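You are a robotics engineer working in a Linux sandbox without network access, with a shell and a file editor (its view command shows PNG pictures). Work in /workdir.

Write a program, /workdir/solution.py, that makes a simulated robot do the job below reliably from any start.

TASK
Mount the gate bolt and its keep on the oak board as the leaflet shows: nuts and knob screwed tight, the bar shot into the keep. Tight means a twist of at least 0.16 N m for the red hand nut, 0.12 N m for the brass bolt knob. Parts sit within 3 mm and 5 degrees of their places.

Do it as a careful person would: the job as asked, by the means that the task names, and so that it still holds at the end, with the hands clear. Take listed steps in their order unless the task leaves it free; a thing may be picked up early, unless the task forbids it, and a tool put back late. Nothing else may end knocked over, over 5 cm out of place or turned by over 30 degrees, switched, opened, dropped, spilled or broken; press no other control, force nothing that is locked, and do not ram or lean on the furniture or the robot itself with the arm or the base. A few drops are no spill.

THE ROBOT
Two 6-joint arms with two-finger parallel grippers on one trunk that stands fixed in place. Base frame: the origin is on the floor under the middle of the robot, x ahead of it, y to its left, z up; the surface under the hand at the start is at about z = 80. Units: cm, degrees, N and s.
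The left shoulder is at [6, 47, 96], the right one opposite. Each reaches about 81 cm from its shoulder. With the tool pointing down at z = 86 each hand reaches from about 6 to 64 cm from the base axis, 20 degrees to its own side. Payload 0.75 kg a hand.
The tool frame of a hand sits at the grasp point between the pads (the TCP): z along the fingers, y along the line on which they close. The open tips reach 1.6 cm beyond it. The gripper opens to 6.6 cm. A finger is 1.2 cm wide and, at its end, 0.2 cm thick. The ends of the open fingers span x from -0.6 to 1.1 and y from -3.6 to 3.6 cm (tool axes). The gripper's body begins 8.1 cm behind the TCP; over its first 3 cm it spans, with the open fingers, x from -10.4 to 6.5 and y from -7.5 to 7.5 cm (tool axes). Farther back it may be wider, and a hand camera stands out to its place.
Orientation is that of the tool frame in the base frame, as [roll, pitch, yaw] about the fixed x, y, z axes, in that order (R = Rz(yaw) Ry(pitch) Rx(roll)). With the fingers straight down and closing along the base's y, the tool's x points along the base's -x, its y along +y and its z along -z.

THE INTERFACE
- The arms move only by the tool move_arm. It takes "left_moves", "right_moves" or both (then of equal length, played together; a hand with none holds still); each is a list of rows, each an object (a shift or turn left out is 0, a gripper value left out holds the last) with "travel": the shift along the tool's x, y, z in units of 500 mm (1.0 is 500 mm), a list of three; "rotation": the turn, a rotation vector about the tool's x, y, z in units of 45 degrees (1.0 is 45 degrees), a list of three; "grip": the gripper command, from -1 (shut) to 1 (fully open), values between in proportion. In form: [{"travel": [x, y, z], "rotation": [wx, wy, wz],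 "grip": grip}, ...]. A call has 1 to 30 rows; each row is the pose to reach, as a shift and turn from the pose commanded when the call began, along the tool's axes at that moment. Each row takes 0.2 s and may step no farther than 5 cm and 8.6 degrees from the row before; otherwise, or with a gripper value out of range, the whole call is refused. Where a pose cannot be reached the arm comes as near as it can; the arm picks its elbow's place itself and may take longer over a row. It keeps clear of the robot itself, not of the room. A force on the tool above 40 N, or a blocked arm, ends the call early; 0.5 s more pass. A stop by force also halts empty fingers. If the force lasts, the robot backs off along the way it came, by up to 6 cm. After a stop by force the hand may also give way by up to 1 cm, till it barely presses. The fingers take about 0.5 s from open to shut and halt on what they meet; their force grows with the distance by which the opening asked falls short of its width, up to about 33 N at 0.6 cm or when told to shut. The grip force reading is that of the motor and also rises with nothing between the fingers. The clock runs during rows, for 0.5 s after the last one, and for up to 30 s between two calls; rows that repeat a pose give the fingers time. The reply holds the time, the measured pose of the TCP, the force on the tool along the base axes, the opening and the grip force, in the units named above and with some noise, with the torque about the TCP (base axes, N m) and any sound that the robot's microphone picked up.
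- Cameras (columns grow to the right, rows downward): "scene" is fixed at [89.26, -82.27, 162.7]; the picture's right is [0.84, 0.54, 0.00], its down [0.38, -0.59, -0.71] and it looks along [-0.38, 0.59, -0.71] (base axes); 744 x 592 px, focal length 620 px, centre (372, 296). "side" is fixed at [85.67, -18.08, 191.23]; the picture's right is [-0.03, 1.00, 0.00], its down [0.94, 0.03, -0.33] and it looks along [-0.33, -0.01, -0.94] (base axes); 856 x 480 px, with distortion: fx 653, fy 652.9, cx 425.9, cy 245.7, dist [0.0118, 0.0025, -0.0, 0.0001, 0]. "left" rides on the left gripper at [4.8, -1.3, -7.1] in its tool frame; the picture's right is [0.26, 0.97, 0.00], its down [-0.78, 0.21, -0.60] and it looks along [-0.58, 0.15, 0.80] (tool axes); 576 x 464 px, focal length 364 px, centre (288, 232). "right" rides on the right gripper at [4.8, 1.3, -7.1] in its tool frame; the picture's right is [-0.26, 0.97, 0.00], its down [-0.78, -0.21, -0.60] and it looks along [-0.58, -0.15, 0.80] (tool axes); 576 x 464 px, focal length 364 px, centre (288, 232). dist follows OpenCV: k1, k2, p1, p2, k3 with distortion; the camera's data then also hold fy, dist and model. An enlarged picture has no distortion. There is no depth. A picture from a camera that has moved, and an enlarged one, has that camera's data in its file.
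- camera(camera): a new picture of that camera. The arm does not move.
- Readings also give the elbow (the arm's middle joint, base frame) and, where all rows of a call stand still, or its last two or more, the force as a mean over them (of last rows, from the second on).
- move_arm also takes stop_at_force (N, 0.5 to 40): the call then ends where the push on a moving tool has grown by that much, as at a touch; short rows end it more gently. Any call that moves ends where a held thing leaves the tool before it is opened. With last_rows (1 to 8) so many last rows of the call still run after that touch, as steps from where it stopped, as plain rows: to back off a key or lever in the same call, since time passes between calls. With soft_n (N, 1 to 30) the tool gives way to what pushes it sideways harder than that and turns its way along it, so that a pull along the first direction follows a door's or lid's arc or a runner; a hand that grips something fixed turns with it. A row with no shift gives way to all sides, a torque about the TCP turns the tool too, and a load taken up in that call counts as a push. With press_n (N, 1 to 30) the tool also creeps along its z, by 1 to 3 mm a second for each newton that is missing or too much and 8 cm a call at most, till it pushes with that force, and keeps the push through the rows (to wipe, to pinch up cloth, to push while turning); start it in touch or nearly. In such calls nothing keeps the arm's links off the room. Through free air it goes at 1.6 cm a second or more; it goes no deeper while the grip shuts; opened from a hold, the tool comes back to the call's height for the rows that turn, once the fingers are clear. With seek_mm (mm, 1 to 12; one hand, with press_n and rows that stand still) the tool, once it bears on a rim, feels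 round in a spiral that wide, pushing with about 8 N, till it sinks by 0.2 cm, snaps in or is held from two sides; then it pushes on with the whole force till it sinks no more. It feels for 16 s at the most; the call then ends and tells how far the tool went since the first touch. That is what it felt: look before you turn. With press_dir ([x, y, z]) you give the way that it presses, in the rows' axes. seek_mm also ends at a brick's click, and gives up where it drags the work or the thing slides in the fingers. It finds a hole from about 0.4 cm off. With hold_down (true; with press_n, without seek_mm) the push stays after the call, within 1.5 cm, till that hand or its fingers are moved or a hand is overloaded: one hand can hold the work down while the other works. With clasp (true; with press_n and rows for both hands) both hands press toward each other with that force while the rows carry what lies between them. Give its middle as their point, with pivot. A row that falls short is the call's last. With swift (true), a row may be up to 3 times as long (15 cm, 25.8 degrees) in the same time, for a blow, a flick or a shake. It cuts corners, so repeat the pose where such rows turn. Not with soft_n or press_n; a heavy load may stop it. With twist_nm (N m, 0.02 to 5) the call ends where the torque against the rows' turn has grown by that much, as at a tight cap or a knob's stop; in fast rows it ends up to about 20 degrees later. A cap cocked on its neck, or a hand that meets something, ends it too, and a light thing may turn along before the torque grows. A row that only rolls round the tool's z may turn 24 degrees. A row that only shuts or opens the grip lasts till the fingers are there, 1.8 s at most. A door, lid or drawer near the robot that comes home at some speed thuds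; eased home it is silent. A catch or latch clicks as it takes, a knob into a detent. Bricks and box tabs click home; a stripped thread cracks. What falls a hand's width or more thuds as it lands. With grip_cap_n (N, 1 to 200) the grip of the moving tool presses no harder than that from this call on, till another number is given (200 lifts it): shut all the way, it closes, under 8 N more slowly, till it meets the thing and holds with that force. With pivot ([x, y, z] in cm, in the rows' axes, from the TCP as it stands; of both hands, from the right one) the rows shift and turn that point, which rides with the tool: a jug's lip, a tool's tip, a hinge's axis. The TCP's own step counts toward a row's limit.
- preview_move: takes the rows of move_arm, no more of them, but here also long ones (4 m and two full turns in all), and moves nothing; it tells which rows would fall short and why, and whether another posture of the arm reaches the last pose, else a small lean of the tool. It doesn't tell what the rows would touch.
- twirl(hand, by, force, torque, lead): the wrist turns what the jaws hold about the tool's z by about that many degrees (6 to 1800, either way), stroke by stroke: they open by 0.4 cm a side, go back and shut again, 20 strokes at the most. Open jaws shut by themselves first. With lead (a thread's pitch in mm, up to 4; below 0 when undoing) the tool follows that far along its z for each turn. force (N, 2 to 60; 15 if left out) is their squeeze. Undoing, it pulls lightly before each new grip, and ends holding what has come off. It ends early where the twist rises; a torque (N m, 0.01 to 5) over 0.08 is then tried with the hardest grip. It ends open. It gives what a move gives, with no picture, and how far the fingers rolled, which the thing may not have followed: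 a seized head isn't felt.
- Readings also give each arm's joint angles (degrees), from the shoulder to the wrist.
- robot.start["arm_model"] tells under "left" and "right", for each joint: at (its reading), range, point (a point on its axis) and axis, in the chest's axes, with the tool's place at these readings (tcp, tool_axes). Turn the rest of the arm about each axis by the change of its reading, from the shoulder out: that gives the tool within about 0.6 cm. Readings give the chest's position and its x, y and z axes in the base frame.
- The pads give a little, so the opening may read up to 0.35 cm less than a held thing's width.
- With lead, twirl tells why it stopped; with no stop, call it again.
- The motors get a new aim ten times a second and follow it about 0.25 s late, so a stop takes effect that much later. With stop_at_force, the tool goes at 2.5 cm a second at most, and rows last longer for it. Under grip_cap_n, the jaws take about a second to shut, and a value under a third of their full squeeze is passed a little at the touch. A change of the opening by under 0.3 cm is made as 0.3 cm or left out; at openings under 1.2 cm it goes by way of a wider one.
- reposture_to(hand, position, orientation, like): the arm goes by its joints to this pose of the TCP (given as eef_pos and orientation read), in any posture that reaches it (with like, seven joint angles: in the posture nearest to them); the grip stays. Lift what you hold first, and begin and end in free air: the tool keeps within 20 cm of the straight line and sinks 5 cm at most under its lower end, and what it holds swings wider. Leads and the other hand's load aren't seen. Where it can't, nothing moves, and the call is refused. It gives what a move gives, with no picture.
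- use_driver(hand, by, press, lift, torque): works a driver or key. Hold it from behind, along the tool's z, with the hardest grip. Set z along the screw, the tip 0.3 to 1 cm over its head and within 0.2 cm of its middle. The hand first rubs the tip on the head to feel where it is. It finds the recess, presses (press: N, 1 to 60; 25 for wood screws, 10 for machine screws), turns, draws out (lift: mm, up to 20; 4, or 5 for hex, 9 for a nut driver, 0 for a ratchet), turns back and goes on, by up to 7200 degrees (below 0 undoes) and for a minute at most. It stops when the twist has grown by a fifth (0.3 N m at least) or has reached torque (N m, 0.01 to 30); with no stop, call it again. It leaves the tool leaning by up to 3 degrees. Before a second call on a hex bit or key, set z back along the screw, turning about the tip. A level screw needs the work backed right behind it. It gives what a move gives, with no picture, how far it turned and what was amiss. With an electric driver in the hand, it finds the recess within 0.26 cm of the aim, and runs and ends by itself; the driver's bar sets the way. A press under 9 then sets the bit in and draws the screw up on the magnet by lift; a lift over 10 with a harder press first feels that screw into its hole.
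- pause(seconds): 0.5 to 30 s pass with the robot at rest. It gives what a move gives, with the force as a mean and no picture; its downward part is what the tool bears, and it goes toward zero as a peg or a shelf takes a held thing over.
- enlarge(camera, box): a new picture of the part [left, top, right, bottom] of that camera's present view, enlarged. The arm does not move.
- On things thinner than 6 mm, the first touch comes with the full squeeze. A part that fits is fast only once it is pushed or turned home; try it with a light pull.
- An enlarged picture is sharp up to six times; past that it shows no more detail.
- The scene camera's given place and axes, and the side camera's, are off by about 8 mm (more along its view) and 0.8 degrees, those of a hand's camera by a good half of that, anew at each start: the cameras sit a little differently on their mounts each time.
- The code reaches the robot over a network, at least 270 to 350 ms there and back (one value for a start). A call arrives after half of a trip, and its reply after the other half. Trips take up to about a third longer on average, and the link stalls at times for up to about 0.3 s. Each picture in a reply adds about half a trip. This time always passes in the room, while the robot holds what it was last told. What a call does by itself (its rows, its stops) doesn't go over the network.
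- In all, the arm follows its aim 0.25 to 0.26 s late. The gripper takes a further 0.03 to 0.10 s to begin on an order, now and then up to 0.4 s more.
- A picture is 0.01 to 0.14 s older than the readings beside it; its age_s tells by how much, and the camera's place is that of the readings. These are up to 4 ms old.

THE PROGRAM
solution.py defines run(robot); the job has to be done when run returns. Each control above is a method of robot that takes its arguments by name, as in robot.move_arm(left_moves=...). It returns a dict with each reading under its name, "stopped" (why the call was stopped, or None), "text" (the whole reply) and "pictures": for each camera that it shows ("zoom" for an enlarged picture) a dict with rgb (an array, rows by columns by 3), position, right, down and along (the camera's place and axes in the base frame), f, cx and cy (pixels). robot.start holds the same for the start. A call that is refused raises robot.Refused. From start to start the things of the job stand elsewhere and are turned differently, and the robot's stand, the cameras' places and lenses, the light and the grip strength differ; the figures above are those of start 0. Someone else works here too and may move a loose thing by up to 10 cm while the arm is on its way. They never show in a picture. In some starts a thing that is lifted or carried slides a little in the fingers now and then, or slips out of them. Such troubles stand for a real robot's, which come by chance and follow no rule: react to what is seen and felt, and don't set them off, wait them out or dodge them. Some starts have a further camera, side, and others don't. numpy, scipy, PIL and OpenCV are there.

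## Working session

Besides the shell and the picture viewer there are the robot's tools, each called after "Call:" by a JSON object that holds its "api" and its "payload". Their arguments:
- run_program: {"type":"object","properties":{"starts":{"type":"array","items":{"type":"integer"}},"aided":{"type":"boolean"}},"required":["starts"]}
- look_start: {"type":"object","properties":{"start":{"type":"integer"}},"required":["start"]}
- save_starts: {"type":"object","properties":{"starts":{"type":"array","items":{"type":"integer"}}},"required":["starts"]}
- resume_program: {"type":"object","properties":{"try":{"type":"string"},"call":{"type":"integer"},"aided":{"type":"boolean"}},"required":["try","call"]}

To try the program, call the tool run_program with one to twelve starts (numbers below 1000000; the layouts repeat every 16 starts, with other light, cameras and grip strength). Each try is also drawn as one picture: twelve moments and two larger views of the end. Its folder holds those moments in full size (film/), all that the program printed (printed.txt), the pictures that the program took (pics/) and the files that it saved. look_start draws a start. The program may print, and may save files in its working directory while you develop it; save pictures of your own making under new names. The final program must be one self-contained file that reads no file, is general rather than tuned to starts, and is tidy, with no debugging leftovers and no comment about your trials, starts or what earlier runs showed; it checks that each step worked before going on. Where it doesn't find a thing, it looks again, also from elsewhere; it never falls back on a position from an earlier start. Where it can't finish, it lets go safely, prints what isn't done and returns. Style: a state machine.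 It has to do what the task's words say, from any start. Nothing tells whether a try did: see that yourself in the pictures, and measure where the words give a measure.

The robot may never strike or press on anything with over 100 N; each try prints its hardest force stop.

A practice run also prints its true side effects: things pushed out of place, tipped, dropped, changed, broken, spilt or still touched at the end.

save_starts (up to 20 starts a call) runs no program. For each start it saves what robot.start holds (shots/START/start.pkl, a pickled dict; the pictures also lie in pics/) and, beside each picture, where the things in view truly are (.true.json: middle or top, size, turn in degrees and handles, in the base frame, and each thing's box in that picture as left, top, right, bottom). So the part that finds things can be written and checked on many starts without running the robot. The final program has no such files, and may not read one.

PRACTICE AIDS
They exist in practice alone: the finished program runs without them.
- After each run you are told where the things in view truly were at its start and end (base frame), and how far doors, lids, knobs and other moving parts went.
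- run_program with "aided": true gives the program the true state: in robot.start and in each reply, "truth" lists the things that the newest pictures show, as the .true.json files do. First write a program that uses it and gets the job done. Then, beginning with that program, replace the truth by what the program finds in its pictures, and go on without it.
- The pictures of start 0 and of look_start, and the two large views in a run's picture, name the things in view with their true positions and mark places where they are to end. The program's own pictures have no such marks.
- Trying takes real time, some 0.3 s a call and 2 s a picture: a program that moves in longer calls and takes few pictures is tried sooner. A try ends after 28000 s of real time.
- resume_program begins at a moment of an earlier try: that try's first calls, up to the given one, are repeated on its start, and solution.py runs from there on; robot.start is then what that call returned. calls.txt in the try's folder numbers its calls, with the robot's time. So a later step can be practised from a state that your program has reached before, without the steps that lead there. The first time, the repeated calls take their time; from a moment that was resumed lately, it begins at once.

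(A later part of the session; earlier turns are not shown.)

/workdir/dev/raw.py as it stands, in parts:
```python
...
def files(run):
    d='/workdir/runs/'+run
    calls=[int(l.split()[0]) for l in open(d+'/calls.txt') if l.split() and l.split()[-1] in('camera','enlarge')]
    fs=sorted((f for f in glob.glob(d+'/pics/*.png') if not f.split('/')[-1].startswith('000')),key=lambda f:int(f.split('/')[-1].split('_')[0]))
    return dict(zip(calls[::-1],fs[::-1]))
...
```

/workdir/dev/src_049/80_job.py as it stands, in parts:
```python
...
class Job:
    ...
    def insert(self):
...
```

```bash
cd /workdir; cat dev/src/50_find.py
```

```text
# ---------------------------------------------------------------- finding things

def box(lo, hi, T=np.eye(4)):
    """A box as the pose of its middle and its half sizes."""
    return T @ shift(np.add(lo, hi) / 2), np.subtract(hi, lo) / 2


def rod(radius, lo, hi):
    return box((-radius, -radius, lo), (radius, radius, hi))


BOX_CORNERS = np.array(list(itertools.product((-1, 1), repeat=3)))
ROD_CORNERS = np.array([rot(yaw * Z) @ [1.03, 0, z] for yaw in range(0, 360, 30) for z in (-1, 1)])


def corners(boxes, T=np.eye(4), signs=BOX_CORNERS):
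    return np.vstack([apply(T @ middle, signs * half) for middle, half in boxes])


def fitting_boxes(half, guides):
    return [box((-half, -2.9, 0), (half, 2.9, SHEET))] + [
        box((x - 1, -GUIDE_OUT, 0), (x + 1, GUIDE_OUT, GUIDE_TOP)) for x in guides]


@dataclass(eq=False)
class Kind:
    """What a thing looks like, and how it is searched for."""
    name: str
    shape: Shape
    boxes: list
    colour: str
    rests: list  # the poses in which it may lie on a level, the usual one first
    height: float  # at which its outline is seen from above
    yaws: range
    scale: float  # of the search, in points a cm
    sigma: tuple
    sure: float  # the share of its edges that has to be found
    weight: float = 0.0
    detailed: Shape = None  # its shape once it is known which way up it is

    def __post_init__(self):
        self.detailed = self.detailed or self.shape


def tumbles(pitches, rolls):
    """Poses in which the plate or the keep may lie after a fall, the level one first."""
    return [shift(0, 0, 0.9)] + [shift(0, 0, 1.8) @ turn(roll * X) @ turn(pitch * Y) @ shift(0, 0, -0.5)
                                 for pitch in pitches for roll in rolls]


ABOUT = [np.eye(4), turn(180 * Z)]
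FLIP = shift(0, 0, SHEET) @ turn(180 * X)
OAK = Kind("oak board", oak_board(), [box((-10.5, -5, -OAK_TOP), (10.5, 5, 0))], "pale",
           [shift(0, 0, OAK_TOP) @ T for T in ABOUT], OAK_TOP, range(0, 180, 4), 3, (1, 1, 0.3, 0.3, 0.3, 3), 0.5)
TRAY = Kind("parts board", parts_board(),
            [box((-16.5, -8.5, -0.9), (16.5, 8.5, 0))] + [box(*stand) for stand in TRAY_STANDS], "pale",
            [shift(0, 0, 0.9) @ T for T in ABOUT], 0.9, range(0, 180, 3), 2, (1, 1, 0.01, 0.01, 0.01, 3), 0.45)
LEAFLET = Kind("leaflet", leaflet(),
               [box((-21, 0, 0), (21, 0.4, LEAFLET_PANEL), pose(LEAFLET_SLOPE, (0, -9.65, 0))),
                box((-21, -9.65, 0), (21, 9.65, 0.3))], "bright",
               [np.eye(4)], 0.2, range(-120, -59, 4), 1.5, (3, 3, 0.1, 0.2, 0.2, 4), 0.55)
PLATE = Kind("bolt plate", fitting(6.5, (-5, 5), ((-1, 2), (1, -2))), fitting_boxes(6.5, (-5, 5)), "black",
             [shift(0, 0, 1.1), shift(0, 0, 0.2)], 1.5, range(0, 180, 6), 4, (1, 1, 1, 9, 9, 4), 0.62, 2.1)
PLATE_TUMBLED = replace(PLATE, rests=tumbles((-16, 0, 16), range(0, 360, 36)), sigma=(1, 1, 1, 15, 9, 5))
KEEP = Kind("keep", fitting(1.5, (0,), ((0, 2), (0, -2))), fitting_boxes(1.5, (0,)), "black",
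            [shift(0, 0, 0.9), shift(0, 0, 0.1)], 1.3, range(0, 180, 10), 5, (1, 1, 1, 12, 12, 6), 0.62, 0.6)
KEEP_ON_EDGE = replace(KEEP, boxes=[box((-1.5, -2.9, 0), (-0.5, 2.9, SHEET)), box((-1, -1, 0), (-0.9, 1, GUIDE_TOP))],
                       rests=[shift(-0.6, 0, z) @ turn(106 * Y) for z in (1.55, 2.45)], height=2.6,
                       yaws=range(0, 360, 10), sigma=(1, 1, 1, 6, 5, 5), sure=0.52)
KEEP_TUMBLED = replace(KEEP, rests=tumbles(range(-175, 176, 35), range(-40, 41, 20)), sigma=(1, 1, 1, 15, 15, 15),
                       sure=0.57)
BAR = Kind("bar", steel_bar(False), [box((-8.5, -0.65, -0.65), (8.5, 0.65, 0.65))], "bright",
           [shift(0, 0, 0.8), shift(0, 0, 1.9)], 1.8, range(0, 180, 3), 5, (1, 1, 1, 0.1, 6, 3), 0.62, 2.2,
           steel_bar(True))
BAR_LEANING = replace(BAR, rests=[shift(0, 0, 2.8) @ turn(tilt * Y) for tilt in (-12, 12)], height=3.4)
NUT = Kind("nut", hand_nut(), [rod(0.65, 0, 1.8), rod(1.19, 1.8, 2.8)], "red",
           [shift(0, 0, 0.4), shift(0, 0, 3.2) @ turn(180 * X)]
           + [turn(yaw * Z) @ shift(-1.7, 0, 1.0) @ turn(73 * Y) for yaw in range(0, 360, 45)],
           2.4, range(1), 5, (1, 1, 1, 5, 0.2, 0.01), 0.6)
KNOB = Kind("knob", knob(), [rod(0.3, 0, 0.7), rod(0.55, 0.7, 3.2), rod(1.25, 3.2, 4.7)], "brass",
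            [shift(-3, 0, 1.3) @ turn(90 * Y), shift(-3, 0, 0.7) @ turn(76 * Y)], 1.3, range(0, 360, 10), 6,
            (0.6, 1, 1, 6, 2, 0.01), 0.37, 0.7)
KNOB_ON_HEAD = replace(KNOB, boxes=KNOB.boxes[:2], rests=[shift(0, 0, 4.8) @ turn(180 * X)], height=4.1,
                       yaws=range(1), sigma=(1, 1, 0.4, 2, 2, 0.01))


@dataclass(eq=False)
class Thing:
    kind: Kind
    T: np.ndarray

    @property
    def corners(self):
        return corners(self.kind.boxes, self.T)

    @property
    def middle(self):
        return (self.corners.min(0) + self.corners.max(0)) / 2

    @property
    def boxes(self):
        return [(self.T @ middle, half) for middle, half in self.kind.boxes]


CLOSE_SPANS = 0.5, 0.35, 0.25, 0.16, 0.1


def edge_field(image):
    """Edges as vectors of twice their angle, so that it doesn't count which side is the brighter one."""
    g = cv2.Sobel(image, -1, 1, 0) + 1j * cv2.Sobel(image, -1, 0, 1)
    return (g * g).reshape(*image.shape[:2], -1).sum(2)


def colour_map(view, colour):
    """How well each pixel of a picture matches a named colour; light is judged against the wood in it."""
    if not view.colours:
        R, G, B = np.moveaxis(cv2.GaussianBlur(view.rgb.astype("f4"), (0, 0), 0.7), 2, 0)
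        warm, red = (R - B) / (R + B + 20), ramp((R - G) / (R + G + 20), 0.22, 0.32) * ramp(B / (G + 1), 0.6, 0.8)
        light, grey = G / np.median(np.r_[G[warm > 0.25], 150]), ramp(np.abs(warm), 0.2, 0.1)
        golden = cv2.erode(ramp(warm, 0.12, 0.22) * ramp(G / (R + 1), 0.55, 0.65), np.ones((3, 3)))
        glinting = ramp(np.sqrt(np.abs(edge_field(np.log(G + 40)))), 0.2, 0.9)
        maps = dict(black=grey * ramp(light, 1.1, 0.7), bright=grey * ramp(light, 0.55, 0.8), red=red,
                    pale=ramp(warm, 0.12, 0.18) * ramp(warm, 0.4, 0.32), brass=golden * glinting,
                    table=ramp(warm, 0.2, 0.3) * (1 - red))
        view.colours = {name: (255 * value).astype("u1") for name, value in maps.items()}
    return view.colours[colour]


def plan_view(views, colour, grid):
    """The colour and the edges of all pictures on one level grid; steep, near pictures count most."""
    total, shade, edges = np.full(grid.shape[:2], 1e-3), 0, 0
    for view in views:
        uv = np.clip(view.project(grid), -5, 5000).astype("f4")
        height = view.T[2, 3] - grid[0, 0, 2]
        weight = (height / np.linalg.norm(grid - view.T[:3, 3], axis=2)) ** 8 * (30 / height) ** 2
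        weight *= cv2.erode(view.shows(grid).astype("u1"), np.ones((3, 3)))
        field = edge_field(np.log(view.sample(uv) + 60))
        total, edges = total + weight, edges + weight * field / (np.abs(field) + 0.6)
        shade = shade + weight * cv2.remap(colour_map(view, colour), uv, None, cv2.INTER_LINEAR) / 255
    return (shade / total).astype("f4"), edges / total


def footprint(boxes, T, scale, margin=1.5):
    """The boxes at that pose as seen from above: a square mask round the origin."""
    half = int((np.linalg.norm(corners(boxes, T)[:, :2], axis=1).max() + margin) * scale)
    mask = np.zeros((2 * half + 1,) * 2, "u1")
    for part in boxes:
        outline = corners([part], T)[:, :2] * scale + half
        cv2.fillConvexPoly(mask, cv2.convexHull((16 * outline).astype("i4")), 255, cv2.LINE_AA, 4)
    return cv2.erode(mask, np.ones((2, 2))).astype("f4") / 255


def under(boxes, grid, margin):
    """Which points of a level grid lie under or over these boxes."""
    mask = np.zeros(grid.shape[:2], "u1")
    scale = 1 / (grid[0, 1, 0] - grid[0, 0, 0])
    for middle, half in boxes:
        outline = (corners([(middle, half + margin)])[:, :2] - grid[0, 0, :2]) * scale
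        cv2.fillConvexPoly(mask, cv2.convexHull((16 * outline).astype("i4")), 1, shift=4)
    return mask > 0


def likely_places(kind, views, region, level, count, taken=()):
    """Where a thing's outline best matches the view from above: poses on that level, with their scores."""
    grid = level_grid(*region, level + kind.height, kind.scale)
    shade, edges = plan_view(views, kind.colour, grid)
    scores = []
    for yaw in kind.yaws:
        body = footprint(kind.boxes, turn(yaw * Z) @ kind.rests[0], kind.scale)
        rim = cv2.dilate(body, np.ones((2 * int(max(2, kind.scale)) + 1,) * 2)) - body
        outline = edge_field(cv2.GaussianBlur(body, (0, 0), 0.6))
        outline /= np.abs(outline).sum()
        layers = (shade, body / body.sum() - 0.7 * rim / rim.sum()), (edges.real, outline.real), (
            edges.imag, outline.imag)
        scores.append(sum(cv2.filter2D(image.astype("f4"), -1, pattern, borderType=cv2.BORDER_CONSTANT)
                          for image, pattern in layers))
    score, best = np.max(scores, 0), np.argmax(scores, 0)
    if kind.shape is KEEP.shape:  # or the edges of large dark things would outdo it
        score -= cv2.blur(shade * ~under(taken, grid, 0.5), (10 * kind.scale,) * 2, borderType=cv2.BORDER_REPLICATE)
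    score[under(taken, grid, 0.1)] = -1
    places = []
    for _ in range(count):
        at = np.unravel_index(score.argmax(), score.shape)
        if score[at] > 0.3:
            places.append((pose(rot(kind.yaws[best[at]] * Z), (*grid[at][:2], level)), score[at]))
        offsets = (grid - grid[at]) @ rot(kind.yaws[best[at]] * Z)
        score[np.linalg.norm(offsets / [4 if kind.shape is BAR.shape else 2, 2, 1], axis=2) < 1] = -1
    return places


def examine(kind, T, views, shape=None):
    """Fits a thing to the pictures that show it best; its share is judged in each of them by itself."""
    P = corners(kind.boxes, T)
    worth = [view.shows(P).mean() ** 2 * view.f / np.linalg.norm(P.mean(0) - view.T[:3, 3]) ** 2 for view in views]
    sights = [(shape or kind.shape, views[i]) for i in np.argsort(worth)[::-1][:4] if worth[i] > 0.2 * max(worth)]
    T, _ = fit(sights, T, kind.sigma, np.array([1.0, 0.7, 0.5, 0.35, 0.25]) * kind.sigma[1])
    shares = [fit([sight], T, np.minimum(kind.sigma, [0.2] * 3 + [1] * 3), (0.3, 0.2))[1] for sight in sights]
    return T, np.mean(shares or [0])


def identify(kind, poses, views):
    """The best fit from these starting poses; the first of them has the benefit of the doubt."""
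    tries = [examine(kind, T, views) for T in poses]
    return tries[np.argmax([share - 0.03 * bool(i) for i, (_, share) in enumerate(tries)])]


def evidence(shape, T, share, views):
    """How many more edges a fit accounts for than chance would."""
    return (share - 0.45) * sum(edge_points(shape, T, view)[4].sum() for view in views)


def fit_close(kind, views, T, sigma, spans, frame=np.eye(4)):
    """Fits a part to close pictures. These may show only one end of the bar, so it is fitted from several starts
    along its length, with and without its hole, and the fit that accounts for the most edges counts."""
    def from_start(shape, x):
        A, share = fit([(shape, view) for view in views], T @ shift(x, 0, 0), sigma, spans, frame=frame)
        return (A, share), evidence(shape, A, share, views) - abs(x)

    starts = itertools.product((BAR.shape, BAR.detailed), 0.8 * np.arange(-3, 4)) if kind is BAR else [(kind.shape, 0)]
    return surest(itertools.starmap(from_start, starts))[0]


def recognise(kind, poses, view):
    """Finds a part in one close picture, at one of these poses or a little beside the first."""
    near = fit([(kind.shape, view)], poses[0], kind.sigma, CLOSE_SPANS[2:4])
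    T, share = surest([identify(kind, poses, [view]), near])
    if share < kind.sure:
        beside = [shift(way * axis) @ poses[0] for axis in view.T[:3, :2].T for way in (-1.2, 1.2)]
        other, its_share = identify(kind, beside, [view])
        T, share = (other, its_share) if its_share > share + 0.08 else (T, share)
    return fit_close(BAR, [view], T, BAR.sigma, CLOSE_SPANS[:4]) if kind is BAR else (T, share)


def search(kind, views, region, level, taken=(), count=3):
    """Poses in which a thing may lie in a region, each with a measure of how well the pictures bear it out."""
    found = []
    for place, score in likely_places(kind, views, region, level, count, taken):
        T, share = identify(kind, [place @ rest for rest in kind.rests], views)
        if share > kind.sure:
            found.append((T, score + share))
    return found


UNSEEN = 0.15


def hole_depth(bar, views):
    """How much darker than all round it the darkest spot on the bar's z face is; UNSEEN if no picture shows it."""
    face = np.stack([*np.meshgrid(np.linspace(-3, 3, 61), np.linspace(-0.7, 0.7, 15)), np.full((15, 61), 0.65)], -1)
    middle, ring = apply(bar, face[7, 20:41]), [np.round(5 * rot(a * Z)[0, :2]).astype(int) for a in range(0, 360, 45)]
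    dips, weights = [UNSEEN], [1.0]
    for view in views:
        to_eye = view.T[:3, 3] - middle[10]
        size = unit(to_eye) @ bar[:3, 2] * view.f / np.linalg.norm(to_eye)
        if size > 3 and view.shows(middle).all():
            P = apply(fit([(BAR.shape, view)], bar, (0.01, 0.3, 0.3, 0.1, 1, 1), (0.4, 0.25))[0], face)
            light = cv2.blur(view.sample(view.project(P))[..., 1], (2, 2)) + 10
            rim = np.min([np.roll(light, step, (0, 1)) for step in ring], 0)
            dips.append(((1 - light / rim) * view.shows(P))[5:10, 5:-5].max())
            weights.append(min(size, 12) ** 2 / 9)
    return np.average(dips, weights=weights)


def hole_up(bar, views):
    """The bar's pose, rolled so that its z comes out of the face with the hole."""
    return max((bar @ turn(90 * quarter * X) for quarter in range(4)), key=lambda T: hole_depth(T, views))


class Bench:
    """What is known about the things on the table."""

    def __init__(self):
        self.oak = self.tray = self.leaflet = None
        self.loose, self.mounted = [], {}  # mounted: name -> Thing with its pose on the oak board
        self.home = None  # the oak board's first pose
        self.refuted = []
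        self.grid = level_grid((14, -50), (70, 54), TABLE, 2)
        self.table, self.front = np.zeros(self.grid.shape[:2], bool), 14.0

    def on_oak(self, name):
        return Thing(self.mounted[name].kind, self.oak.T @ self.mounted[name].T)

    def misplacement(self):
        """How badly the oak board stands: away from its first pose, and close up to other things."""
        away = difference(self.oak.T, self.home)
        others = [part for thing in (self.tray, self.leaflet, *self.loose) if thing for part in thing.boxes]
        close = under(self.oak.boxes, self.grid, 0.5) & under(others, self.grid, 0)
        return np.linalg.norm(away[:2]) + abs(away[5]) / 7 + min(2.0, 0.1 * close.sum())

    def things(self, but=None):
        """All things but one, which may also be given by its name on the oak board."""
        free = [thing for thing in (self.oak, self.tray, self.leaflet, *self.loose) if thing and thing is not but]
        return free + [self.on_oak(name) for name in self.mounted if name != but]

    def boxes(self, but=None):
        return [part for thing in self.things(but) for part in thing.boxes]

    def ground(self, but=None):
        """For each point of the grid, how high over the table a part would rest; where none may, far higher."""
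        height = np.where(self.table | under([] if but is None else but.boxes, self.grid, 1.5), 0, 9).astype("f4")
        if self.tray:
            height[under(self.tray.boxes[:1], self.grid, 1.0)] = 0
            height[under(self.tray.boxes[:1], self.grid, 0.0)] = 0.9
            height[under(self.tray.boxes[1:], self.grid, 0.1)] = 1.75
        for thing in self.things(but):
            if thing is not self.tray:
                height[under(thing.boxes, self.grid, 1.3)] = 9
        height[self.grid[..., 0] < self.front + 2] = 9
        return height

    def clutter(self):
        """Boxes round what else stands on the table, of which nothing is known but that it isn't wood."""
        strange = ~self.table & ~under(self.boxes(), self.grid, 2.5) & (self.grid[..., 0] > self.front + 2)
        outlines, _ = cv2.findContours(strange.astype("u1"), cv2.RETR_EXTERNAL, cv2.CHAIN_APPROX_SIMPLE)
        rectangles = [cv2.minAreaRect(outline) for outline in outlines if cv2.contourArea(outline) > 12]
        return [(pose(rot(yaw * Z), self.grid[0, 0] + [x / 2, y / 2, 0]), np.array([a / 4, b / 4, 3.5]))
                for (x, y), (a, b), yaw in rectangles]

    def assembly(self, but=None, marks=None):
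        """The shape of the oak board with what is mounted on it; one part may be left in only to hide the rest."""
        parts = {name: (thing.kind.detailed, thing.T) for name, thing in self.mounted.items()}
        screens = [parts.pop(but)] if but in parts else []
        return Group([(OAK.shape, np.eye(4)), *parts.values()], screens, marks)

    def screened(self, name, kind, T):
        """The shape of a part at the pose T, where the oak board and the other parts on it partly hide it."""
        screens = [(shape, inv(T) @ self.oak.T @ place) for shape, place in self.assembly(name).members]
        return Group([(kind.detailed, np.eye(4))], screens)

    def fit_part(self, name, kind, T, views, sigma, spans):
        return fit([(self.screened(name, kind, T), view) for view in views], T, sigma, spans)

    def refit(self, name, views, sigma, spans):
        """Measures anew where on the oak board a mounted part is; returns the share of its edges that were found."""
        part = self.mounted[name]
        T, share = surest(self.fit_part(name, part.kind, self.oak.T @ part.T, views, sigma, rounds)
                          for rounds in (spans, spans[-2:]))
        if part.kind is KNOB and share < 0.55:  # it may have slid along with the bar
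            starts = (self.oak.T @ shift(x, 0, 0) @ part.T for x in np.linspace(-2, 2, 9))
            slid = surest(self.fit_part(name, KNOB, start, views, sigma, spans) for start in starts)
            T, share = slid if slid[1] > max(0.5, share) else (T, share)
        if part.kind is BAR and share < BAR.sure:  # it may lie elsewhere along the guides
            starts = (self.oak.T @ bar_at_rest(x) for x in np.arange(BAR_HELD, BAR_X + 2))
            fits = [(T, share)] + [self.fit_part(name, BAR, start, views, sigma, spans) for start in starts]
            T, share = max(fits, key=lambda found: evidence(self.screened(name, BAR, found[0]), *found, views))
        if share > 0.8 * part.kind.sure:
            part.T = inv(self.oak.T) @ T
        return share

    def survey(self, views, wanted):
        """Finds the boards, the leaflet and the loose parts of the wanted kinds; returns what it missed."""
        wood = plan_view(views, "table", self.grid)[0] > 0.6
        self.front = self.grid[0, np.argmax(wood[40:-40].mean(0) > 0.5), 0]
        self.table = cv2.morphologyEx(wood.astype("u1"), cv2.MORPH_CLOSE, np.ones((2, 2))) > 0
        region = (self.front - 3, -50), (70, 54)
        T = self.find_oak(views, region)
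        if T is None:
            return [OAK]
        self.oak, self.home = Thing(OAK, T), T if self.home is None else self.home
        T, _ = surest(search(TRAY, views, region, TABLE))
        self.tray = self.tray if T is None else Thing(TRAY, T)
        T, _ = surest(search(LEAFLET, views, ((self.front - 1, -90), (75, 90)), TABLE, count=4))
        self.leaflet = self.leaflet if T is None else Thing(LEAFLET, T)
        earlier, self.loose, missed = self.loose, [], []
        for kind in wanted:
            thing = self.find(kind, views, region, [thing.T for thing in earlier if thing.kind is kind is not NUT])
            if thing:
                self.loose.append(thing)
            else:
                missed.append(kind)
        return missed

    def find_oak(self, views, region):
        """The oak board's pose: by its own outline, by the plate on it, or where it was last seen."""
        poses = [place @ rest for place, _ in likely_places(OAK, views, region, TABLE, 3) for rest in OAK.rests]
        if PLATE.name in self.mounted:
            poses += [place @ spin @ shift(-PLATE_X, 0, 0) for spin in ABOUT
                      for place, _ in likely_places(PLATE, views, region, TABLE + OAK_TOP, 1)]
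        finds = [examine(OAK, T, views, self.assembly()) for T in poses]
        if self.oak:
            T, share = examine(OAK, self.oak.T, views, self.assembly())
            finds.append((T, share + 0.12 * (np.linalg.norm(difference(T, self.oak.T)[:2]) < 1)))
        T, share = surest(finds)
        return T if share > OAK.sure else None

    def errors(self, kind, T):
        """How often such a part has seemed to lie there, and a close look then showed none."""
        return sum(np.linalg.norm(T[:2, 3] - thing.T[:2, 3]) < 2 for thing in self.refuted if thing.kind is kind)

    def find(self, kind, views, region, last_seen):
        """A loose part that is not yet known: on the table, on the oak board, or where it was last seen."""
        known = [thing for thing in self.things() if thing.kind not in (OAK, TRAY, LEAFLET)]
        taken = [part for thing in known if thing.kind.colour == kind.colour for part in thing.boxes]
        beside = [box((0, -99, 0), (self.front, 99, 1)), *self.oak.boxes, *(self.leaflet.boxes if self.leaflet else [])]
        near = self.oak.corners[:, :2]
        searches = [(kind, region, TABLE, taken + beside),
                    (kind, (near.min(0) - 4, near.max(0) + 4), TABLE + OAK_TOP, taken)]
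        fallen = {KEEP: [KEEP_TUMBLED, KEEP_ON_EDGE], PLATE: [PLATE_TUMBLED]}.get(kind, [])
        searches += [(looks, *where) for looks in fallen for _, *where in searches]
        searches += [(KNOB_ON_HEAD, region, TABLE, beside)] * (kind is KNOB)
        searches += [(BAR_LEANING, (near.min(0) - 11, near.max(0) + 11), TABLE, beside)] * (kind is BAR)
        found = []
        for looks, *where in searches:
            found += [(T, merit - 0.15 * self.errors(kind, T))
                      for T, merit in search(looks, views, *where, {NUT: 2, BAR: 8}.get(kind, 4))]
            T, merit = surest(found)
            if merit > (1.05 if kind is KNOB else 0) and not self.errors(kind, T):
                break
        if not found:
            found = [(T, share) for T, share in (examine(kind, T, views) for T in last_seen) if share > 0.9 * kind.sure]
        T, _ = surest(found)
        return None if T is None else Thing(kind, hole_up(T, views) if kind is BAR else levelled(kind, T))

    def rested(self, kind, T, view):
        """A loose part's pose. Pictures tell little of how far away the shiny knob is, so it is moved along the
        line of sight until its head lies on the table or on the parts board."""
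        if kind is KNOB:
            head, lowest = apply(T, 3.9 * Z), corners([rod(1.2, 3.5, 4.5)], T, ROD_CORNERS)[:, 2].min()
            low, high = (max([TABLE] + [middle[2, 3] + half[2] for middle, half in self.tray.boxes
                                        if (np.abs(apply(inv(middle), head)) < half + margin)[:2].all()])
                         for margin in (-0.7, 0.7)) if self.tray else (TABLE, TABLE + 2)
            rise, sight = np.clip(lowest, low - 0.2, high + 0.5) - lowest, head - view.T[:3, 3]
            T = shift(sight * rise / sight[2]) @ T if abs(rise) < 1.2 else T
        return levelled(kind, T)
```

```bash
cd /workdir; cat runs/049_start118/printed.txt; cat runs/049_start116/printed.txt; wc -l runs/049_start118/calls.txt; ls runs/049_start118/pics | wc -l
```

```text
bolt plate: done
keep: done
nut 1: done
nut 2, seat: the right arm stopped in row 22 (right hand): the held thing left the tool; the commanded pose is now the measured one
nut 2: done
nut 3: done
bar, insert: the oak board is not where it was
bar, shoot: the bar is not seen in the guides
bar, plan: the bar is not found
bar, pick: the right arm stopped in row 7 (right hand): the held thing left the tool; the commanded pose is now the measured one
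bar, insert: the right arm cannot reach that far
bar: done
knob, seat: the knob has tipped in the fingers
knob, seat: the knob does not go on
knob, recover: the right arm stopped in row 5 (right hand): the held thing left the tool; the commanded pose is now the measured one
knob, plan: the knob is not found
knob, pick: the knob is not where it was
knob, pick: the knob is not where it was
knob, pick: the knob is not where it was
knob, pick: the knob is not where it was
not done: knob
bolt plate: done
keep: done
nut 1: done
nut 2: done
nut 3: done
bar: done
knob, pick: the right arm stopped in row 7 (right hand): the held thing left the tool; the commanded pose is now the measured one
knob, pick: the knob is not where it was
knob, pick: the knob is not where it was
knob, plan: the knob is out of reach
knob, pick: the knob is not where it was
knob, plan: the knob is out of reach
knob, pick: the knob is not where it was
knob, plan: the knob is out of reach
not done: knob
1836 runs/049_start118/calls.txt
1136
```

```bash
cd /workdir; cat dev/src/70_hands.py; sed -n 310,340p dev/src/80_job.py
```

```text
# ---------------------------------------------------------------- handling

# Where each hand looks from: x, y to its own side, z, yaw to its own side, lean.
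OUTLOOKS = [(17, 24, 112, 0, 0), (18, 4, 111, -10, 0), (31, 2, 107, -20, 0), (30, 12, 107, 55, 0), (40, 8, 105, 0, 12),
            (42, 22, 110, 0, 8), (30, 18, 111, 0, 0), (40, 35, 110, 0, 8), (26, 36, 112, 20, 0)]
PARKS = (15, 30, 113), (26, 45, 116)


class Hands:
    """Both arms at work over the bench."""

    def __init__(self, robot, bench):
        self.robot, self.bench, self.arms = robot, bench, [Arm(robot, side) for side in ("right", "left")]
        self.fixed = {name: View(robot.start["pictures"][name]) for name in ("scene", "side")
                      if name in robot.start["pictures"]}
        self.spread = np.diag(np.tile(OFFSETS, 2) ** 2)
        self.watcher, self.misses = None, []  # the fixed camera that follows the bar, and those that have lost it

    def other(self, arm):
        return self.arms[1 - self.arms.index(arm)]

    def room(self, arm, but=None, clutter=()):
        other = self.other(arm)
        held = Thing(other.held.kind, other.load).boxes if other.held else []
        return Room([*self.bench.boxes(but), *held, *clutter], other.bulk(other.q, other.width))

    def travel(self, arm, T):
        """Swings the arm to a pose, rising on the way as far as it takes to clear all things."""
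        arm.realign()
        room, t = self.room(arm, clutter=self.bench.clutter()), np.linspace(0, 1, 25)[:, None]
        line = arm.q + t * (arm.joints_for(T) - arm.q)
        hump = np.sin(np.pi / 2 * np.minimum(1, 4 * np.minimum(t, 1 - t))) * [0, -1, 0, 0, 1, 0]
        P = arm.held.corners if arm.held else PAD[None]
        load = np.vstack([np.c_[P.mean(0) + k * (P - P.mean(0)), np.zeros(len(P))] for k in (1, 0.6, 0.2)])
        way = t[:, 0] * (np.linalg.norm(T[:3, 3] - arm.T[:3, 3]) + np.ptp(line[:, 5]) / 8)
        low, high = np.minimum(line, arm.chain.low + 7), np.maximum(line, arm.chain.high - 7)
        routes = []
        for rise in (0, 3, 6, 10, 15, 22):
            route = np.clip(line + rise * hump, low, high)
            gaps = np.array([room.gaps(np.vstack([arm.bulk(q, arm.width), placed(arm.chain.forward(q), load)])).min()
                             for q in route])
            needed = np.minimum(2.5, np.minimum(gaps[0] + 0.3 * way, gaps[-1] + 0.3 * way[::-1]) - 0.3)
            routes.append(((needed - gaps).max(), route))
            if routes[-1][0] <= 0:
                break
        path = arm.paced(min(routes, key=lambda r: r[0])[1], 2.4 if arm.held else 3.2)
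        arm.follow(path + path[-1:])

    def park(self, arm):
        """Takes the hand out of the way, to where it hides least of the oak board from the scene camera."""
        def hidden(T):
            board = apply(self.bench.oak.T, list(itertools.product(range(-16, 11, 2), (-5, 0, 5), [0])))
            balls, eye = arm.bulk(arm.joints_for(T), arm.WIDEST), self.fixed["scene"].T[:3, 3]
            return sum(apart(np.linspace([*p, 0.5], [*eye, 0.5], 60), balls).min() < 0 for p in board)

        poses = [pointing_down((x, y * arm.sign, z)) for x, y, z in PARKS]
        T = min(poses, key=hidden) if self.bench.oak else poses[0]
        if np.linalg.norm(arm.miss(T)) > 8:
            self.travel(arm, T)

    def look_round(self, variation, calibrate=False):
        """Pictures of the whole bench from both hands; each variation looks from other places."""
        views, k = [], variation % 4
        for arm in self.arms:
            self.park(arm)
        for arm in self.arms:
            if arm.opening < arm.WIDEST:
                arm.jaws(arm.WIDEST)
            for i, (x, y, z, yaw, lean) in enumerate(OUTLOOKS[:9 if arm.sign > 0 or variation else 7]):
                y, z, yaw = y + (0, 3, 1, 5)[k], z - (0, 1, 4, 2)[k], yaw + (0, 20, -20, 40)[k]
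                self.travel(arm, pose(rot(-lean * Y), (x, y * arm.sign, z)) @ pointing_down((0, 0, 0), yaw * arm.sign))
                if calibrate and i >= 2 and arm.mount is arm.given_mount:
                    measure_mount(arm)
                views.append(arm.look())
            self.park(arm)
        for view in views:
            view.arm.mask_fingers(view)
        self.spread, matches = measure_joints(self.arms, views, self.spread)
        return views, matches

    def cover_load(self, arm, view):
        for part in arm.held.boxes if arm.held else []:
            signs = ROD_CORNERS if arm.held.kind in ROUND else BOX_CORNERS
            view.cover(corners([part], view.T @ inv(arm.mount), signs), 0.008 * view.f)
        return view

    def vantage(self, arm, T, points, heights=(3.5, 5)):
        """A pose near T from which the camera sees these points past the fingers and what they hold."""
        room, lens, options = self.room(arm), arm.lens, []
        across = unit(T[:3, 1] * [1, 1, 0])
        for x, y, z in itertools.product((0, -2.5, 2.5, 5), (0, -4, 4, -7, 7), heights):
            A = shift(x * np.cross(across, -Z) + y * across + z * Z) @ T
            lens.T, lens.width = A @ arm.mount, arm.width
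            arm.mask_fingers(lens)
            hidden = 1 - self.cover_load(arm, lens).shows(points).mean()
            options.append((10 * hidden + 0.3 * np.linalg.norm([x, y, z]), A))
        cost, A = cheapest([cost for cost, _ in options], lambda i: (
            options[i][0] + 0.3 * strain(arm, options[i][1], arm.width, room, 0.0), options[i][1]))
        return A if np.isfinite(cost) else arm.within_reach(shift(0, 0, heights[0]) @ T, 4.0)

    def hover(self, arm, points, yaw=0):
        """Takes the open hand to where it sees these points on the oak board from above, at about that yaw."""
        points, room = apply(self.bench.oak.T, points), self.room(arm)
        poses = {aside: pointing_down((*points.mean(0)[:2], self.bench.oak.T[2, 3] + 6), yaw + aside)
                 for aside in range(-180, 180, 30)}
        T = poses[min(poses, key=lambda aside: strain(arm, poses[aside], arm.WIDEST, room) + abs(aside) / 60)]
        self.park(self.other(arm))
        arm.jaws(arm.WIDEST)
        self.travel(arm, self.vantage(arm, T, points, (3, 6)))

    def glance(self, arm, points):
        """The hand's whole view, and an enlarged one of these points on the oak board."""
        return [self.cover_load(arm, view) for view in (arm.look(), arm.look(apply(self.bench.oak.T, points), 1.5))]

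    def sight_oak(self, arm, points, but=None):
        """Measures the oak board's pose, most exactly near these points on it; returns the pictures.
        Its height and its level are changed only as far as the pictures plainly show them."""
        oak, views = self.bench.oak, self.glance(arm, points)
        sights, frame = [(self.bench.assembly(but), view) for view in views], shift(np.mean(points, 0))
        level = pose(swing(oak.T[:3, 2], Z) @ oak.T[:3, :3], apply(oak.T, frame[:3, 3])) @ inv(frame)
        firm, loose = (1, 1, 0.01, 0.06, 0.06, 3), (1, 1, 0.3, 0.6, 0.6, 3)
        fits = [fit(sights, oak.T, sigma, spans, level, frame)
                for sigma in (firm, loose) for spans in (CLOSE_SPANS, (1.2, 0.8) + CLOSE_SPANS)]
        T, share = surest(fits[:2] + [(T, share - 0.04) for T, share in fits[2:]])
        if share < 0.5:
            starts = [oak.T @ frame @ shift(x, y, 0) @ turn(yaw * Z) @ inv(frame)
                      for x, y in ((0, 0), (1.2, 0), (-1.2, 0), (0, 1.2), (0, -1.2)) for yaw in (0, -9, 9)]
            T, share = surest([(T, share)] + [fit(sights, start, loose, (1.2, 0.8) + CLOSE_SPANS, frame=frame)
                                              for start in starts])
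        if share < 0.4:
            raise Setback("the oak board is not where it was")
        oak.T = T
        return views

    def sight_marks(self, views, marks, but=None):
        """Shifts the oak board's pose a little, until it is where the pictures show it: as a whole, and then
        what lies close to these marks."""
        oak, sigma, frame = self.bench.oak, (0.12, 0.12, 0.01, 0.01, 0.01, 0.8), shift(np.mean(marks, 0))
        for near in (None, marks):
            sights = [(self.bench.assembly(but, near), view) for view in views]
            T, share = fit(sights, oak.T, sigma, CLOSE_SPANS[1:] + (0.07,), frame=frame)
            if share > 0.4:
                oak.T = T

    def sight_held(self, arm):
        """Measures how the part sits in the fingers."""
        held = arm.held
        if abs(arm.width - arm.grip.width + 0.12) > 0.33:
            raise Setback(f"the {arm.side} hand has no proper hold on the {held.kind.name}")
        view = arm.look(apply(arm.T, held.corners))
        view.T, frame = arm.mount, inv(held.T) @ shift(PAD)
        sigma, last = (0.4, 0.08, 0.3, 4 if arm.grip.width > 5 else 1.5, 6, 1.5), held.T
        if held.kind is BAR:  # its shiny faces show too little of their depth and their roll
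            sigma, last = (0.3, 0.015, 0.03, 0.05, 0.7, 0.3), gripped(BAR, held.T)
        if held.kind in ROUND:
            sigma, last = (0.4, 0.08, 0.3, 0.6, 6, 0.6), gripped(held.kind, held.T)

        def from_slip(x=0, z=0, tilt=0):
            start = shift(PAD + [x, 0, z]) @ turn(tilt * Y) @ shift(-PAD) @ last
            T, share = fit_close(held.kind, [view], start, sigma, CLOSE_SPANS, frame)
            if held.kind is KNOB:  # seen end on, its bare outline would fit too easily
                share = 0.5 + (share - 0.5) * min(1, edge_points(KNOB.shape, T, view)[4].sum() / 80)
            return T, share - 0.01 * bool(tilt) - 0.06 * bool(x or z)

        end_on = held.kind is KNOB and arm.grip.use == MOUNT
        T, share = surest(from_slip(tilt=tilt) for tilt in (range(-24, 25, 6) if end_on else [0]))
        if share < max(0.6, held.kind.sure):
            slips = itertools.product([0] if held.kind is BAR else (-0.6, 0, 0.6), (0, 0.5), (-28, -14, 0, 14, 28))
            T, share = surest([(T, share), *itertools.starmap(from_slip, slips)])
        if share < (0.6 if held.kind is BAR else 0.7) * held.kind.sure:
            raise Setback(f"the {held.kind.name} is not seen in the {arm.side} hand")
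        held.T = T
        return view

    def overview(self, arm, camera, shifts):
        """A picture from a fixed camera, and the oak board's pose in it, sought at these shifts from the known."""
        oak, fixed = self.bench.oak, self.fixed[camera]
        half = fixed.size / 8
        middle = np.clip(fixed.project(apply(oak.T, -5 * X)), half, fixed.size - half)
        box = [int(round(v)) for v in np.r_[middle - half, middle + half]]
        view = View(self.robot.enlarge(camera=camera, box=box)["pictures"]["zoom"])
        view.T = fixed.T
        arm.mask_fingers(view, own=False)
        for *middle, radius in np.vstack([either.bulk(either.q, either.width) for either in self.arms]):
            view.cover(middle + radius * ROD_CORNERS[:, :2] @ view.T[:3, :2].T)
        shape, sigma = self.bench.assembly("bar"), (1, 1, 0.01, 0.01, 0.01, 2)
        T, share = surest(fit([(shape, view)], oak.T @ shift(*xy, 0), sigma, (1.2, 0.8) + CLOSE_SPANS[:4])
                          for xy in shifts)
        if share < 0.35 or edge_points(shape, T, view)[4].sum() < 80:
            self.misses.append(camera)
            raise Setback(f"the {camera} camera does not show the oak board")
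        return view, flat(T, oak.T)

    def choose_watcher(self, arm):
        """Finds a fixed camera that shows the oak board, and sets its pose so that it sees the board where the arm
        knows it to be. Without one the bar goes in by the arm's readings, and is looked at afterwards."""
        self.watcher = None
        for camera in sorted(self.fixed, key=self.misses.count):
            if not self.watcher and self.misses.count(camera) < 3:
                with contextlib.suppress(Setback):
                    _, T = self.overview(arm, camera, itertools.product((0, -1.7, 1.7), repeat=2))
                    self.fixed[camera].T, self.watcher = self.bench.oak.T @ inv(T) @ self.fixed[camera].T, camera

    def watch_bar(self, arm):
        """Sets the oak board's pose by the bar in the hand, as the fixed camera shows the two.
        The bar's ends are mostly hidden, so along its length the arm's readings count."""
        if not self.watcher:
            return
        oak, sigma = self.bench.oak, (0.01, 0.3, 0.01, 0.01, 0.01, 0.5)
        view, seen = self.overview(arm, self.watcher, ((0, 0), (1.2, 0)))
        oak.T = seen
        T, share = surest(self.bench.fit_part("bar", BAR, arm.load @ shift(aside * Y), [view], sigma, CLOSE_SPANS[1:])
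                          for aside in (0, -0.4, 0.4))
        if share > 0.45:
            D = inv(arm.load) @ flat(T, arm.load)
            oak.T = flat(arm.load @ inv(pose(D[:3, :3], D[1, 3] * Y)) @ inv(arm.load) @ seen, seen)
        if (inv(oak.T) @ arm.load)[0, 3] > GATES[0] + 0.9:  # the guide holds the two in line
            oak.T = oak.T @ shift(0, -apply(inv(arm.load) @ oak.T, [REAR_GUIDE + 1, 0, BAR_Z])[1], 0)
        self.fixed[self.watcher].T = oak.T @ inv(seen) @ view.T

    def close_in(self, arm, T, grip, force=200):
        """Brings the open fingers the last short way to the pose T and shuts them."""
        near = T @ shift(0, 0, -0.8)
        if np.linalg.norm(arm.miss(T, PAD)[:3]) > 1.2:
            arm.slide_to(near, 0.8)
            arm.settle(near, PAD, T[:3, 2], 0.08, 0.4)
        arm.slide_to(T, 0.4, learn=False)
        if np.linalg.norm(arm.miss(T, PAD)[:3]) > 0.12:
            arm.trim(T, PAD, T[:3, 2], 0.05)
        if np.linalg.norm(arm.miss(T, PAD)[:3]) > 0.4:
            arm.settle(T, PAD, T[:3, 2], 0.2)
        arm.jaws(0, force)
        if abs(arm.width - grip.width + 0.12) > 0.33:
            raise Setback(f"the {arm.side} hand closed to {arm.width:.1f} cm, not on {grip.width:.1f} cm")

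    def grasp(self, arm, thing, pick, view, lying):
        """Takes a part of which a first picture has been taken from behind the grip."""
        kind = thing.kind
        arm.slide_to(thing.T @ pick.T @ shift(0, 0, -2.5))
        views, sigma = [view, arm.look(thing.corners)], 0.5 * np.array((kind if lying else as_offered(kind)).sigma)
        T, share = fit_close(kind, views, thing.T, sigma, CLOSE_SPANS)
        if share < kind.sure:  # it may have shifted between the two pictures
            latest, its_share = fit_close(kind, views[1:], thing.T, sigma, CLOSE_SPANS)
            T, share = (latest, its_share) if its_share > share + 0.1 else (T, share)
        if share < 0.75 * kind.sure:
            raise Setback(f"the {kind.name} is not where it was")
        thing.T = self.bench.rested(kind, alike(kind, T, thing.T), view) if lying else alike(kind, T, thing.T)
        target = thing.T @ pick.T
        self.close_in(arm, target, pick.grip)
        arm.held, arm.grip = Thing(kind, gripped(kind, inv(arm.T) @ thing.T)), pick.grip

    def let_go(self, arm, gap=1.4, back=4.0):
        arm.held = None
        arm.jaws(arm.width + gap)
        self.back_off(arm, back)

    def back_off(self, arm, back):
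        """Draws the hand back along the fingers, as far as the arm reaches."""
        for share in (1, 0.6, 0.3):
            T = arm.T @ shift(0, 0, -back * share)
            if arm.chain.solve(T, 1.0) is not None:
                return arm.slide_to(T)

    def set_down(self, arm, spot):
        """Puts the held part down loose, feeling for the ground."""
        self.travel(arm, arm.within_reach(shift(0, 0, 3) @ spot @ inv(arm.held.T)))
        with contextlib.suppress(Setback):
            self.sight_held(arm)
        T = arm.within_reach(spot @ inv(arm.held.T))
        arm.slide_to(shift(0, 0, 0.6) @ T)
        for depth in (0.25, 0.55, 0.9):
            arm.slide_to(shift(0, 0, -depth) @ T, 0.3, learn=False)
            if arm.miss(shift(0, 0, -depth) @ T, PAD)[2] < -0.2:
                break
        self.bench.loose.append(Thing(arm.held.kind, settled(arm.held.kind, arm.load)))
        self.let_go(arm)

    def lower(self, arm, goal, entry, depth):
        """Lowers the held part over its goal till it is that deep past the entry; returns how far past the entry
        it is then seen. If it bears on the rim, it feels round in a spiral."""
        def at(height, aside=0j):
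            return shift(aside.real, aside.imag, height) @ goal @ inv(arm.held.T)

        def sunk():
            self.sight_held(arm)
            return entry + goal[2, 3] - arm.load[2, 3]

        arm.slide_to(at(entry + 0.35), 0.8)
        arm.settle(at(entry + 0.25), arm.held.T[:3, 3], within=0.04, slack=0.12)
        arm.slide_to(at(entry - depth), 0.2, learn=False)
        arm.follow([arm.joints_for(at(entry - depth))] * 3, False, press=2.0)
        past = sunk()
        if past > 0.4 * depth or past < -0.4 or angle(arm.load[:3, 2], Z) > (8 if arm.held.kind in ROUND else 12):
            return past
        turns = np.linspace(0, 3, 27)
        spiral = min(0.28, 1.5 * depth) * np.minimum(turns / 2.5, (3 - turns) / 0.5) * np.exp(2j * np.pi * turns)
        heights = entry - past - np.interp(turns, (0, 2.5, 3), (0.05, 0.1, depth))
        arm.follow([arm.joints_for(at(*step)) for step in zip(heights, spiral)], False, press=1.5)
        return sunk()

    def sight_move(self, arm, marks, move, but=None):
        """How much of a move that the hand has just made the oak board has gone along with."""
        oak, frame = self.bench.oak.T, shift(np.mean(marks, 0))
        sights = [(self.bench.assembly(but), view) for view in self.glance(arm, marks)]
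        sigma = np.r_[0.05 + 0.2 * np.abs(move @ oak[:3, :3]), 0.3, 0.3, 0.5]
        T, _ = surest([fit(sights, shift(part * move) @ oak, sigma, CLOSE_SPANS[2:], frame=frame)
                       for part in (0, 0.35, 0.7)])
        return ((T - oak) @ frame)[:3, 3]

    def is_fast(self, arm, marks):
        """Tries the held part with a light pull. The oak board may come up with it, so the pictures have to tell."""
        self.sight_marks(self.glance(arm, marks), marks)
        rest = arm.T
        arm.slide_to(shift(0, 0, 0.9) @ rest, 0.25, learn=False)
        rise = (arm.T - rest)[:3, 3]
        fast = (rise - self.sight_move(arm, marks, rise))[2] < 0.35
        if fast:
            arm.slide_to(rest, 0.3, learn=False)
        return fast

    def is_down(self, arm, goal):
        """Presses the held part lightly onto its goal; true if it is seen to get there."""
        arm.slide_to(shift(0, 0, -0.15) @ goal @ inv(arm.held.T), 0.3, learn=False)
        self.sight_held(arm)
        return arm.load[2, 3] - goal[2, 3] < 0.6

    def wind(self, arm, T, degrees, press):
        """Turns a gripped part, now at T, clockwise by that much, pressing on it; true if it met its seat."""
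        G, angles = inv(T) @ arm.T, np.linspace(2, degrees, int(degrees / 8) + 2)
        for leg in np.array_split(angles, len(angles) // 31 + 1):
            path = [arm.joints_for(T @ shift(0, 0, -0.05 - PITCH * a / 360) @ turn(-a * Z) @ G) for a in leg]
            if arm.follow(path, False, press, twist_nm=0.07) or arm.twist > 0.13:
                return True
        return False
            views = self.hands.sight_oak(self.arm, part.corners, step.name)
            self.hands.sight_marks(views, self.marks(), step.name)
            share = bench.refit(step.name, views, sigma, CLOSE_SPANS)
        finally:
            del bench.mounted[step.name]
        if kind not in (PLATE, KEEP):
            part.T = found.T if share > 0.5 else part.T
            return share > 0.5
        off = difference(found.T, part.T)
        return share > 0.42 and np.linalg.norm(off[:3]) < 0.45 and np.linalg.norm(off[3:]) < 5

    def check(self):
        """Looks whether the plate or the keep lies flat on its studs."""
        part = Thing(self.step.kind, self.step.place)
        if not self.is_in_place(part):
            raise Setback(f"the {part.kind.name} does not seem to lie in its place")
        self.bench.mounted[self.step.name] = part
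        return self.finish_step()

    def regrip(self, spin, force):
        """Takes hold of the part that is being screwed, at that spin of the hand; returns the part's pose."""
        arm, step, bench, hands, grip = self.arm, self.step, self.bench, self.hands, SCREWING[self.step.kind]
        part = bench.mounted[step.name]

        def place():
            return bench.oak.T @ shift(part.T[:3, 3]) @ turn(spin * Z)

        far = np.linalg.norm(arm.miss(place() @ grip.T, PAD)[:3]) > 1.5
        arm.held = None
        arm.jaws(grip.opening)
        arm.realign()
```

```bash
cd /workdir; cat dev/pics.py; cat dev/raw.py; head -20 runs/049_start118/calls.txt | cut -c1-200; grep -n -i "stop\|left the" runs/049_start118/calls.txt | cut -c1-200 | grep -v stop_at | head -20; ls runs/049_start118/pics | sed -n '1,6p;600,610p'
```

```text
import sys;sys.path.insert(0,'/workdir/dev')
from raw import *
run=sys.argv[1];F=files(run);calls=sorted(F)
sel=[int(a) for a in sys.argv[2:]]
ims=[]
for c in sel:
    c=min(calls,key=lambda k:abs(k-c));im=cv2.imread(F[c])[...,::-1]
    im=cv2.resize(im,(480,386));ims.append(label(im.copy(),f'{c} {F[c].split("/")[-1]}'))
sheet(ims,3 if len(ims)<10 else 4)
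import sys;sys.path.insert(0,'/workdir/dev')
import glob,json,functools
from dev import *
@functools.cache
def files(run):
    d='/workdir/runs/'+run
    calls=[int(l.split()[0]) for l in open(d+'/calls.txt') if l.split() and l.split()[-1] in('camera','enlarge')]
    fs=sorted((f for f in glob.glob(d+'/pics/*.png') if not f.split('/')[-1].startswith('000')),key=lambda f:int(f.split('/')[-1].split('_')[0]))
    return dict(zip(calls[::-1],fs[::-1]))
def job_at(run,call):
    n=max(c for c in (int(f.split('/')[-1].split('.')[0]) for f in glob.glob(f'/workdir/runs/{run}/snap/*')) if c<=call)
    j=unsnap(f'/workdir/runs/{run}/snap/{n}.pkl.gz',None);j.bench.__dict__.setdefault('refuted',[]);return j
def raw(run,call,job=None,width=None):
    """the view at that call, with its pose as the program had it"""
    f=files(run)[call];p=json.load(open(f[:-4]+'.json'));p['rgb']=cv2.imread(f)[...,::-1].copy();v=View(p)
    job=job or job_at(run,call)
    for l in open(f'/workdir/runs/{run}/moves.txt'):
        if int(l.split()[0])<call:
            job.hands.arms[l.split()[2]=='l'].width=float(l.split(' w')[1].split()[0])
    best=None
    for a in job.hands.arms:
        T=v.given@inv(a.given_mount);q=a.chain.solve(T,-5)
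        if q is not None and (best is None or abs(q[0]-45)<best[0]):best=(abs(q[0]-45),a,a.chain.polished(T,q))
    if best is None:return v
    return v
def pose_view(v,a):
    T=v.given@inv(a.given_mount);a.read=a.chain.polished(T,a.chain.solve(T,-5))
    v.T,v.arm,v.read,v.width=a.T@a.mount,a,a.read,a.width;a.mask_fingers(v);return v
def sheet(ims,n=4,out='/tmp/a.png'):
    ims=list(ims)
    while len(ims)%n:ims.append(0*ims[0])
    cv2.imwrite(out,np.vstack([np.hstack(ims[i:i+n]) for i in range(0,len(ims),n)])[...,::-1])
G.f=open('/tmp/trace.txt','w');G.fits=None
1 3.6 s move_arm
2 6.2 s move_arm
3 8.3 s move_arm
4 8.7 s camera
5 11.8 s move_arm
6 12.2 s camera
7 14.9 s move_arm
8 16.2 s move_arm
9 16.6 s camera
10 18.1 s move_arm
11 18.4 s camera
12 20.1 s move_arm
13 20.5 s camera
14 21.4 s camera
15 25.4 s move_arm
16 25.8 s camera
17 29.3 s move_arm
18 29.8 s camera
19 32.5 s move_arm
20 32.9 s camera
000_left.json
000_left.png
000_right.json
000_right.png
000_scene.json
000_scene.png
1672_right.png
1676_left.json
1676_left.png
1678_left.json
1678_left.png
167_zoom.json
167_zoom.png
1680_left.json
1680_left.png
1682_left.json
1682_left.png
```

```bash
cd /workdir; python - <<'E'
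import sys;sys.path.insert(0,'dev')
from raw import *
F=files('049_start118')
cs=sorted(F)
s=''
for c in cs:
    if c>640:
        n=F[c].split('/')[-1].split('_')[1][0]
        s+=f'{c}{n} '
print(s[:4500])
E
ls runs/049_start118; ls runs/049_start118/film
```

```text
648r 649z 660r 661z 675z 678z 684z 686z 693z 696z 702z 704z 707z 710z 721z 724r 725z 728z 729r 730z 738z 741r 742z 744r 745z 749r 750z 759r 760z 768r 769z 777r 778z 787r 788z 808r 809z 817r 818z 831r 832z 837r 838z 849r 850z 876r 877z 888r 889z 892z 895z 902z 905l 906z 908z 910z 911z 913z 920z 922z 929z 931z 938z 940z 947z 949z 951z 953l 954z 962r 964r 966r 968r 970r 972r 974r 976r 978r 982l 984l 986l 988l 990l 992l 994l 996l 998l 1002r 1003z 1011r 1013r 1015r 1017r 1019r 1021r 1023r 1025r 1027r 1031l 1033l 1035l 1037l 1039l 1041l 1043l 1045l 1047l 1051r 1052z 1060r 1062r 1064r 1066r 1068r 1070r 1072r 1074r 1076r 1080l 1082l 1084l 1086l 1088l 1090l 1092l 1094l 1096l 1100r 1101z 1103z 1106z 1125r 1127r 1129r 1131r 1133r 1135r 1137r 1139r 1141r 1145l 1147l 1149l 1151l 1153l 1155l 1157l 1159l 1161l 1166r 1167z 1171z 1174z 1180z 1182z 1184z 1187z 1199z 1202r 1203z 1205z 1207z 1208z 1210z 1218r 1220r 1222r 1224r 1226r 1228r 1230r 1232r 1234r 1238l 1240l 1242l 1244l 1246l 1248l 1250l 1252l 1254l 1258l 1259z 1261z 1264z 1274z 1276z 1282z 1285z 1291z 1293z 1295z 1298z 1310z 1313r 1314z 1316z 1317r 1318z 1326z 1329r 1330z 1332z 1333r 1334z 1342z 1344r 1345z 1347r 1348z 1351r 1352z 1354z 1355r 1356z 1361z 1367z 1377r 1379r 1381r 1383r 1385r 1387r 1389r 1391r 1393r 1397l 1399l 1401l 1403l 1405l 1407l 1409l 1411l 1413l 1417z 1420z 1430z 1432z 1434z 1437z 1449z 1451r 1452z 1454z 1455r 1456z 1461z 1463r 1464z 1466r 1467z 1470r 1471z 1473z 1474r 1475z 1480z 1482r 1483z 1485r 1486z 1489r 1490z 1492z 1493r 1494z 1502z 1504r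 1505z 1507r 1508z 1511r 1512z 1514z 1515r 1516z 1524z 1526r 1527z 1529r 1530z 1533r 1534z 1536z 1537r 1538z 1546z 1548r 1549z 1551r 1552z 1556r 1557z 1559z 1560r 1561z 1569z 1583r 1585r 1587r 1589r 1591r 1593r 1595r 1597r 1599r 1603l 1605l 1607l 1609l 1611l 1613l 1615l 1617l 1619l 1623r 1624z 1632r 1634r 1636r 1638r 1640r 1642r 1644r 1646r 1648r 1652l 1654l 1656l 1658l 1660l 1662l 1664l 1666l 1668l 1672r 1673z 1675z 1677z 1685r 1687r 1689r 1691r 1693r 1695r 1697r 1699r 1701r 1705l 1707l 1709l 1711l 1713l 1715l 1717l 1719l 1721l 1725r 1726z 1728z 1736r 1738r 1740r 1742r 1744r 1746r 1748r 1750r 1752r 1756l 1758l 1760l 1762l 1764l 1766l 1768l 1770l 1772l 1776r 1777z 1780z 1788r 1790r 1792r 1794r 1796r 1798r 1800r 1802r 1804r 1808l 1810l 1812l 1814l 1816l 1818l 1820l 1822l 1824l 1828r 1829z 1831z 
calls.txt
film
film.png
pics
printed.txt
solution.py
00_0s.png
01_78s.png
02_175s.png
03_355s.png
04_669s.png
05_938s.png
06_1281s.png
07_1592s.png
08_2175s.png
09_2987s.png
10_3312s.png
11_3846s.png
```

```bash
cd /workdir; python dev/pics.py 049_start118 905 906 908 911 920 922 929 931 938 947 951 953; cp /tmp/a.png /tmp/b.png;  python dev/pics.py 049_start118 1002 1003 1051 1052 1100 1103 1166 1167 1174 1184 1202 1203; cp /tmp/a.png /tmp/c.png; python dev/pics.py 049_start118 1205 1207 1208 1210 1258 1261 1274 1282 1291 1313 1317 1329
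```

```text
(no output)
```

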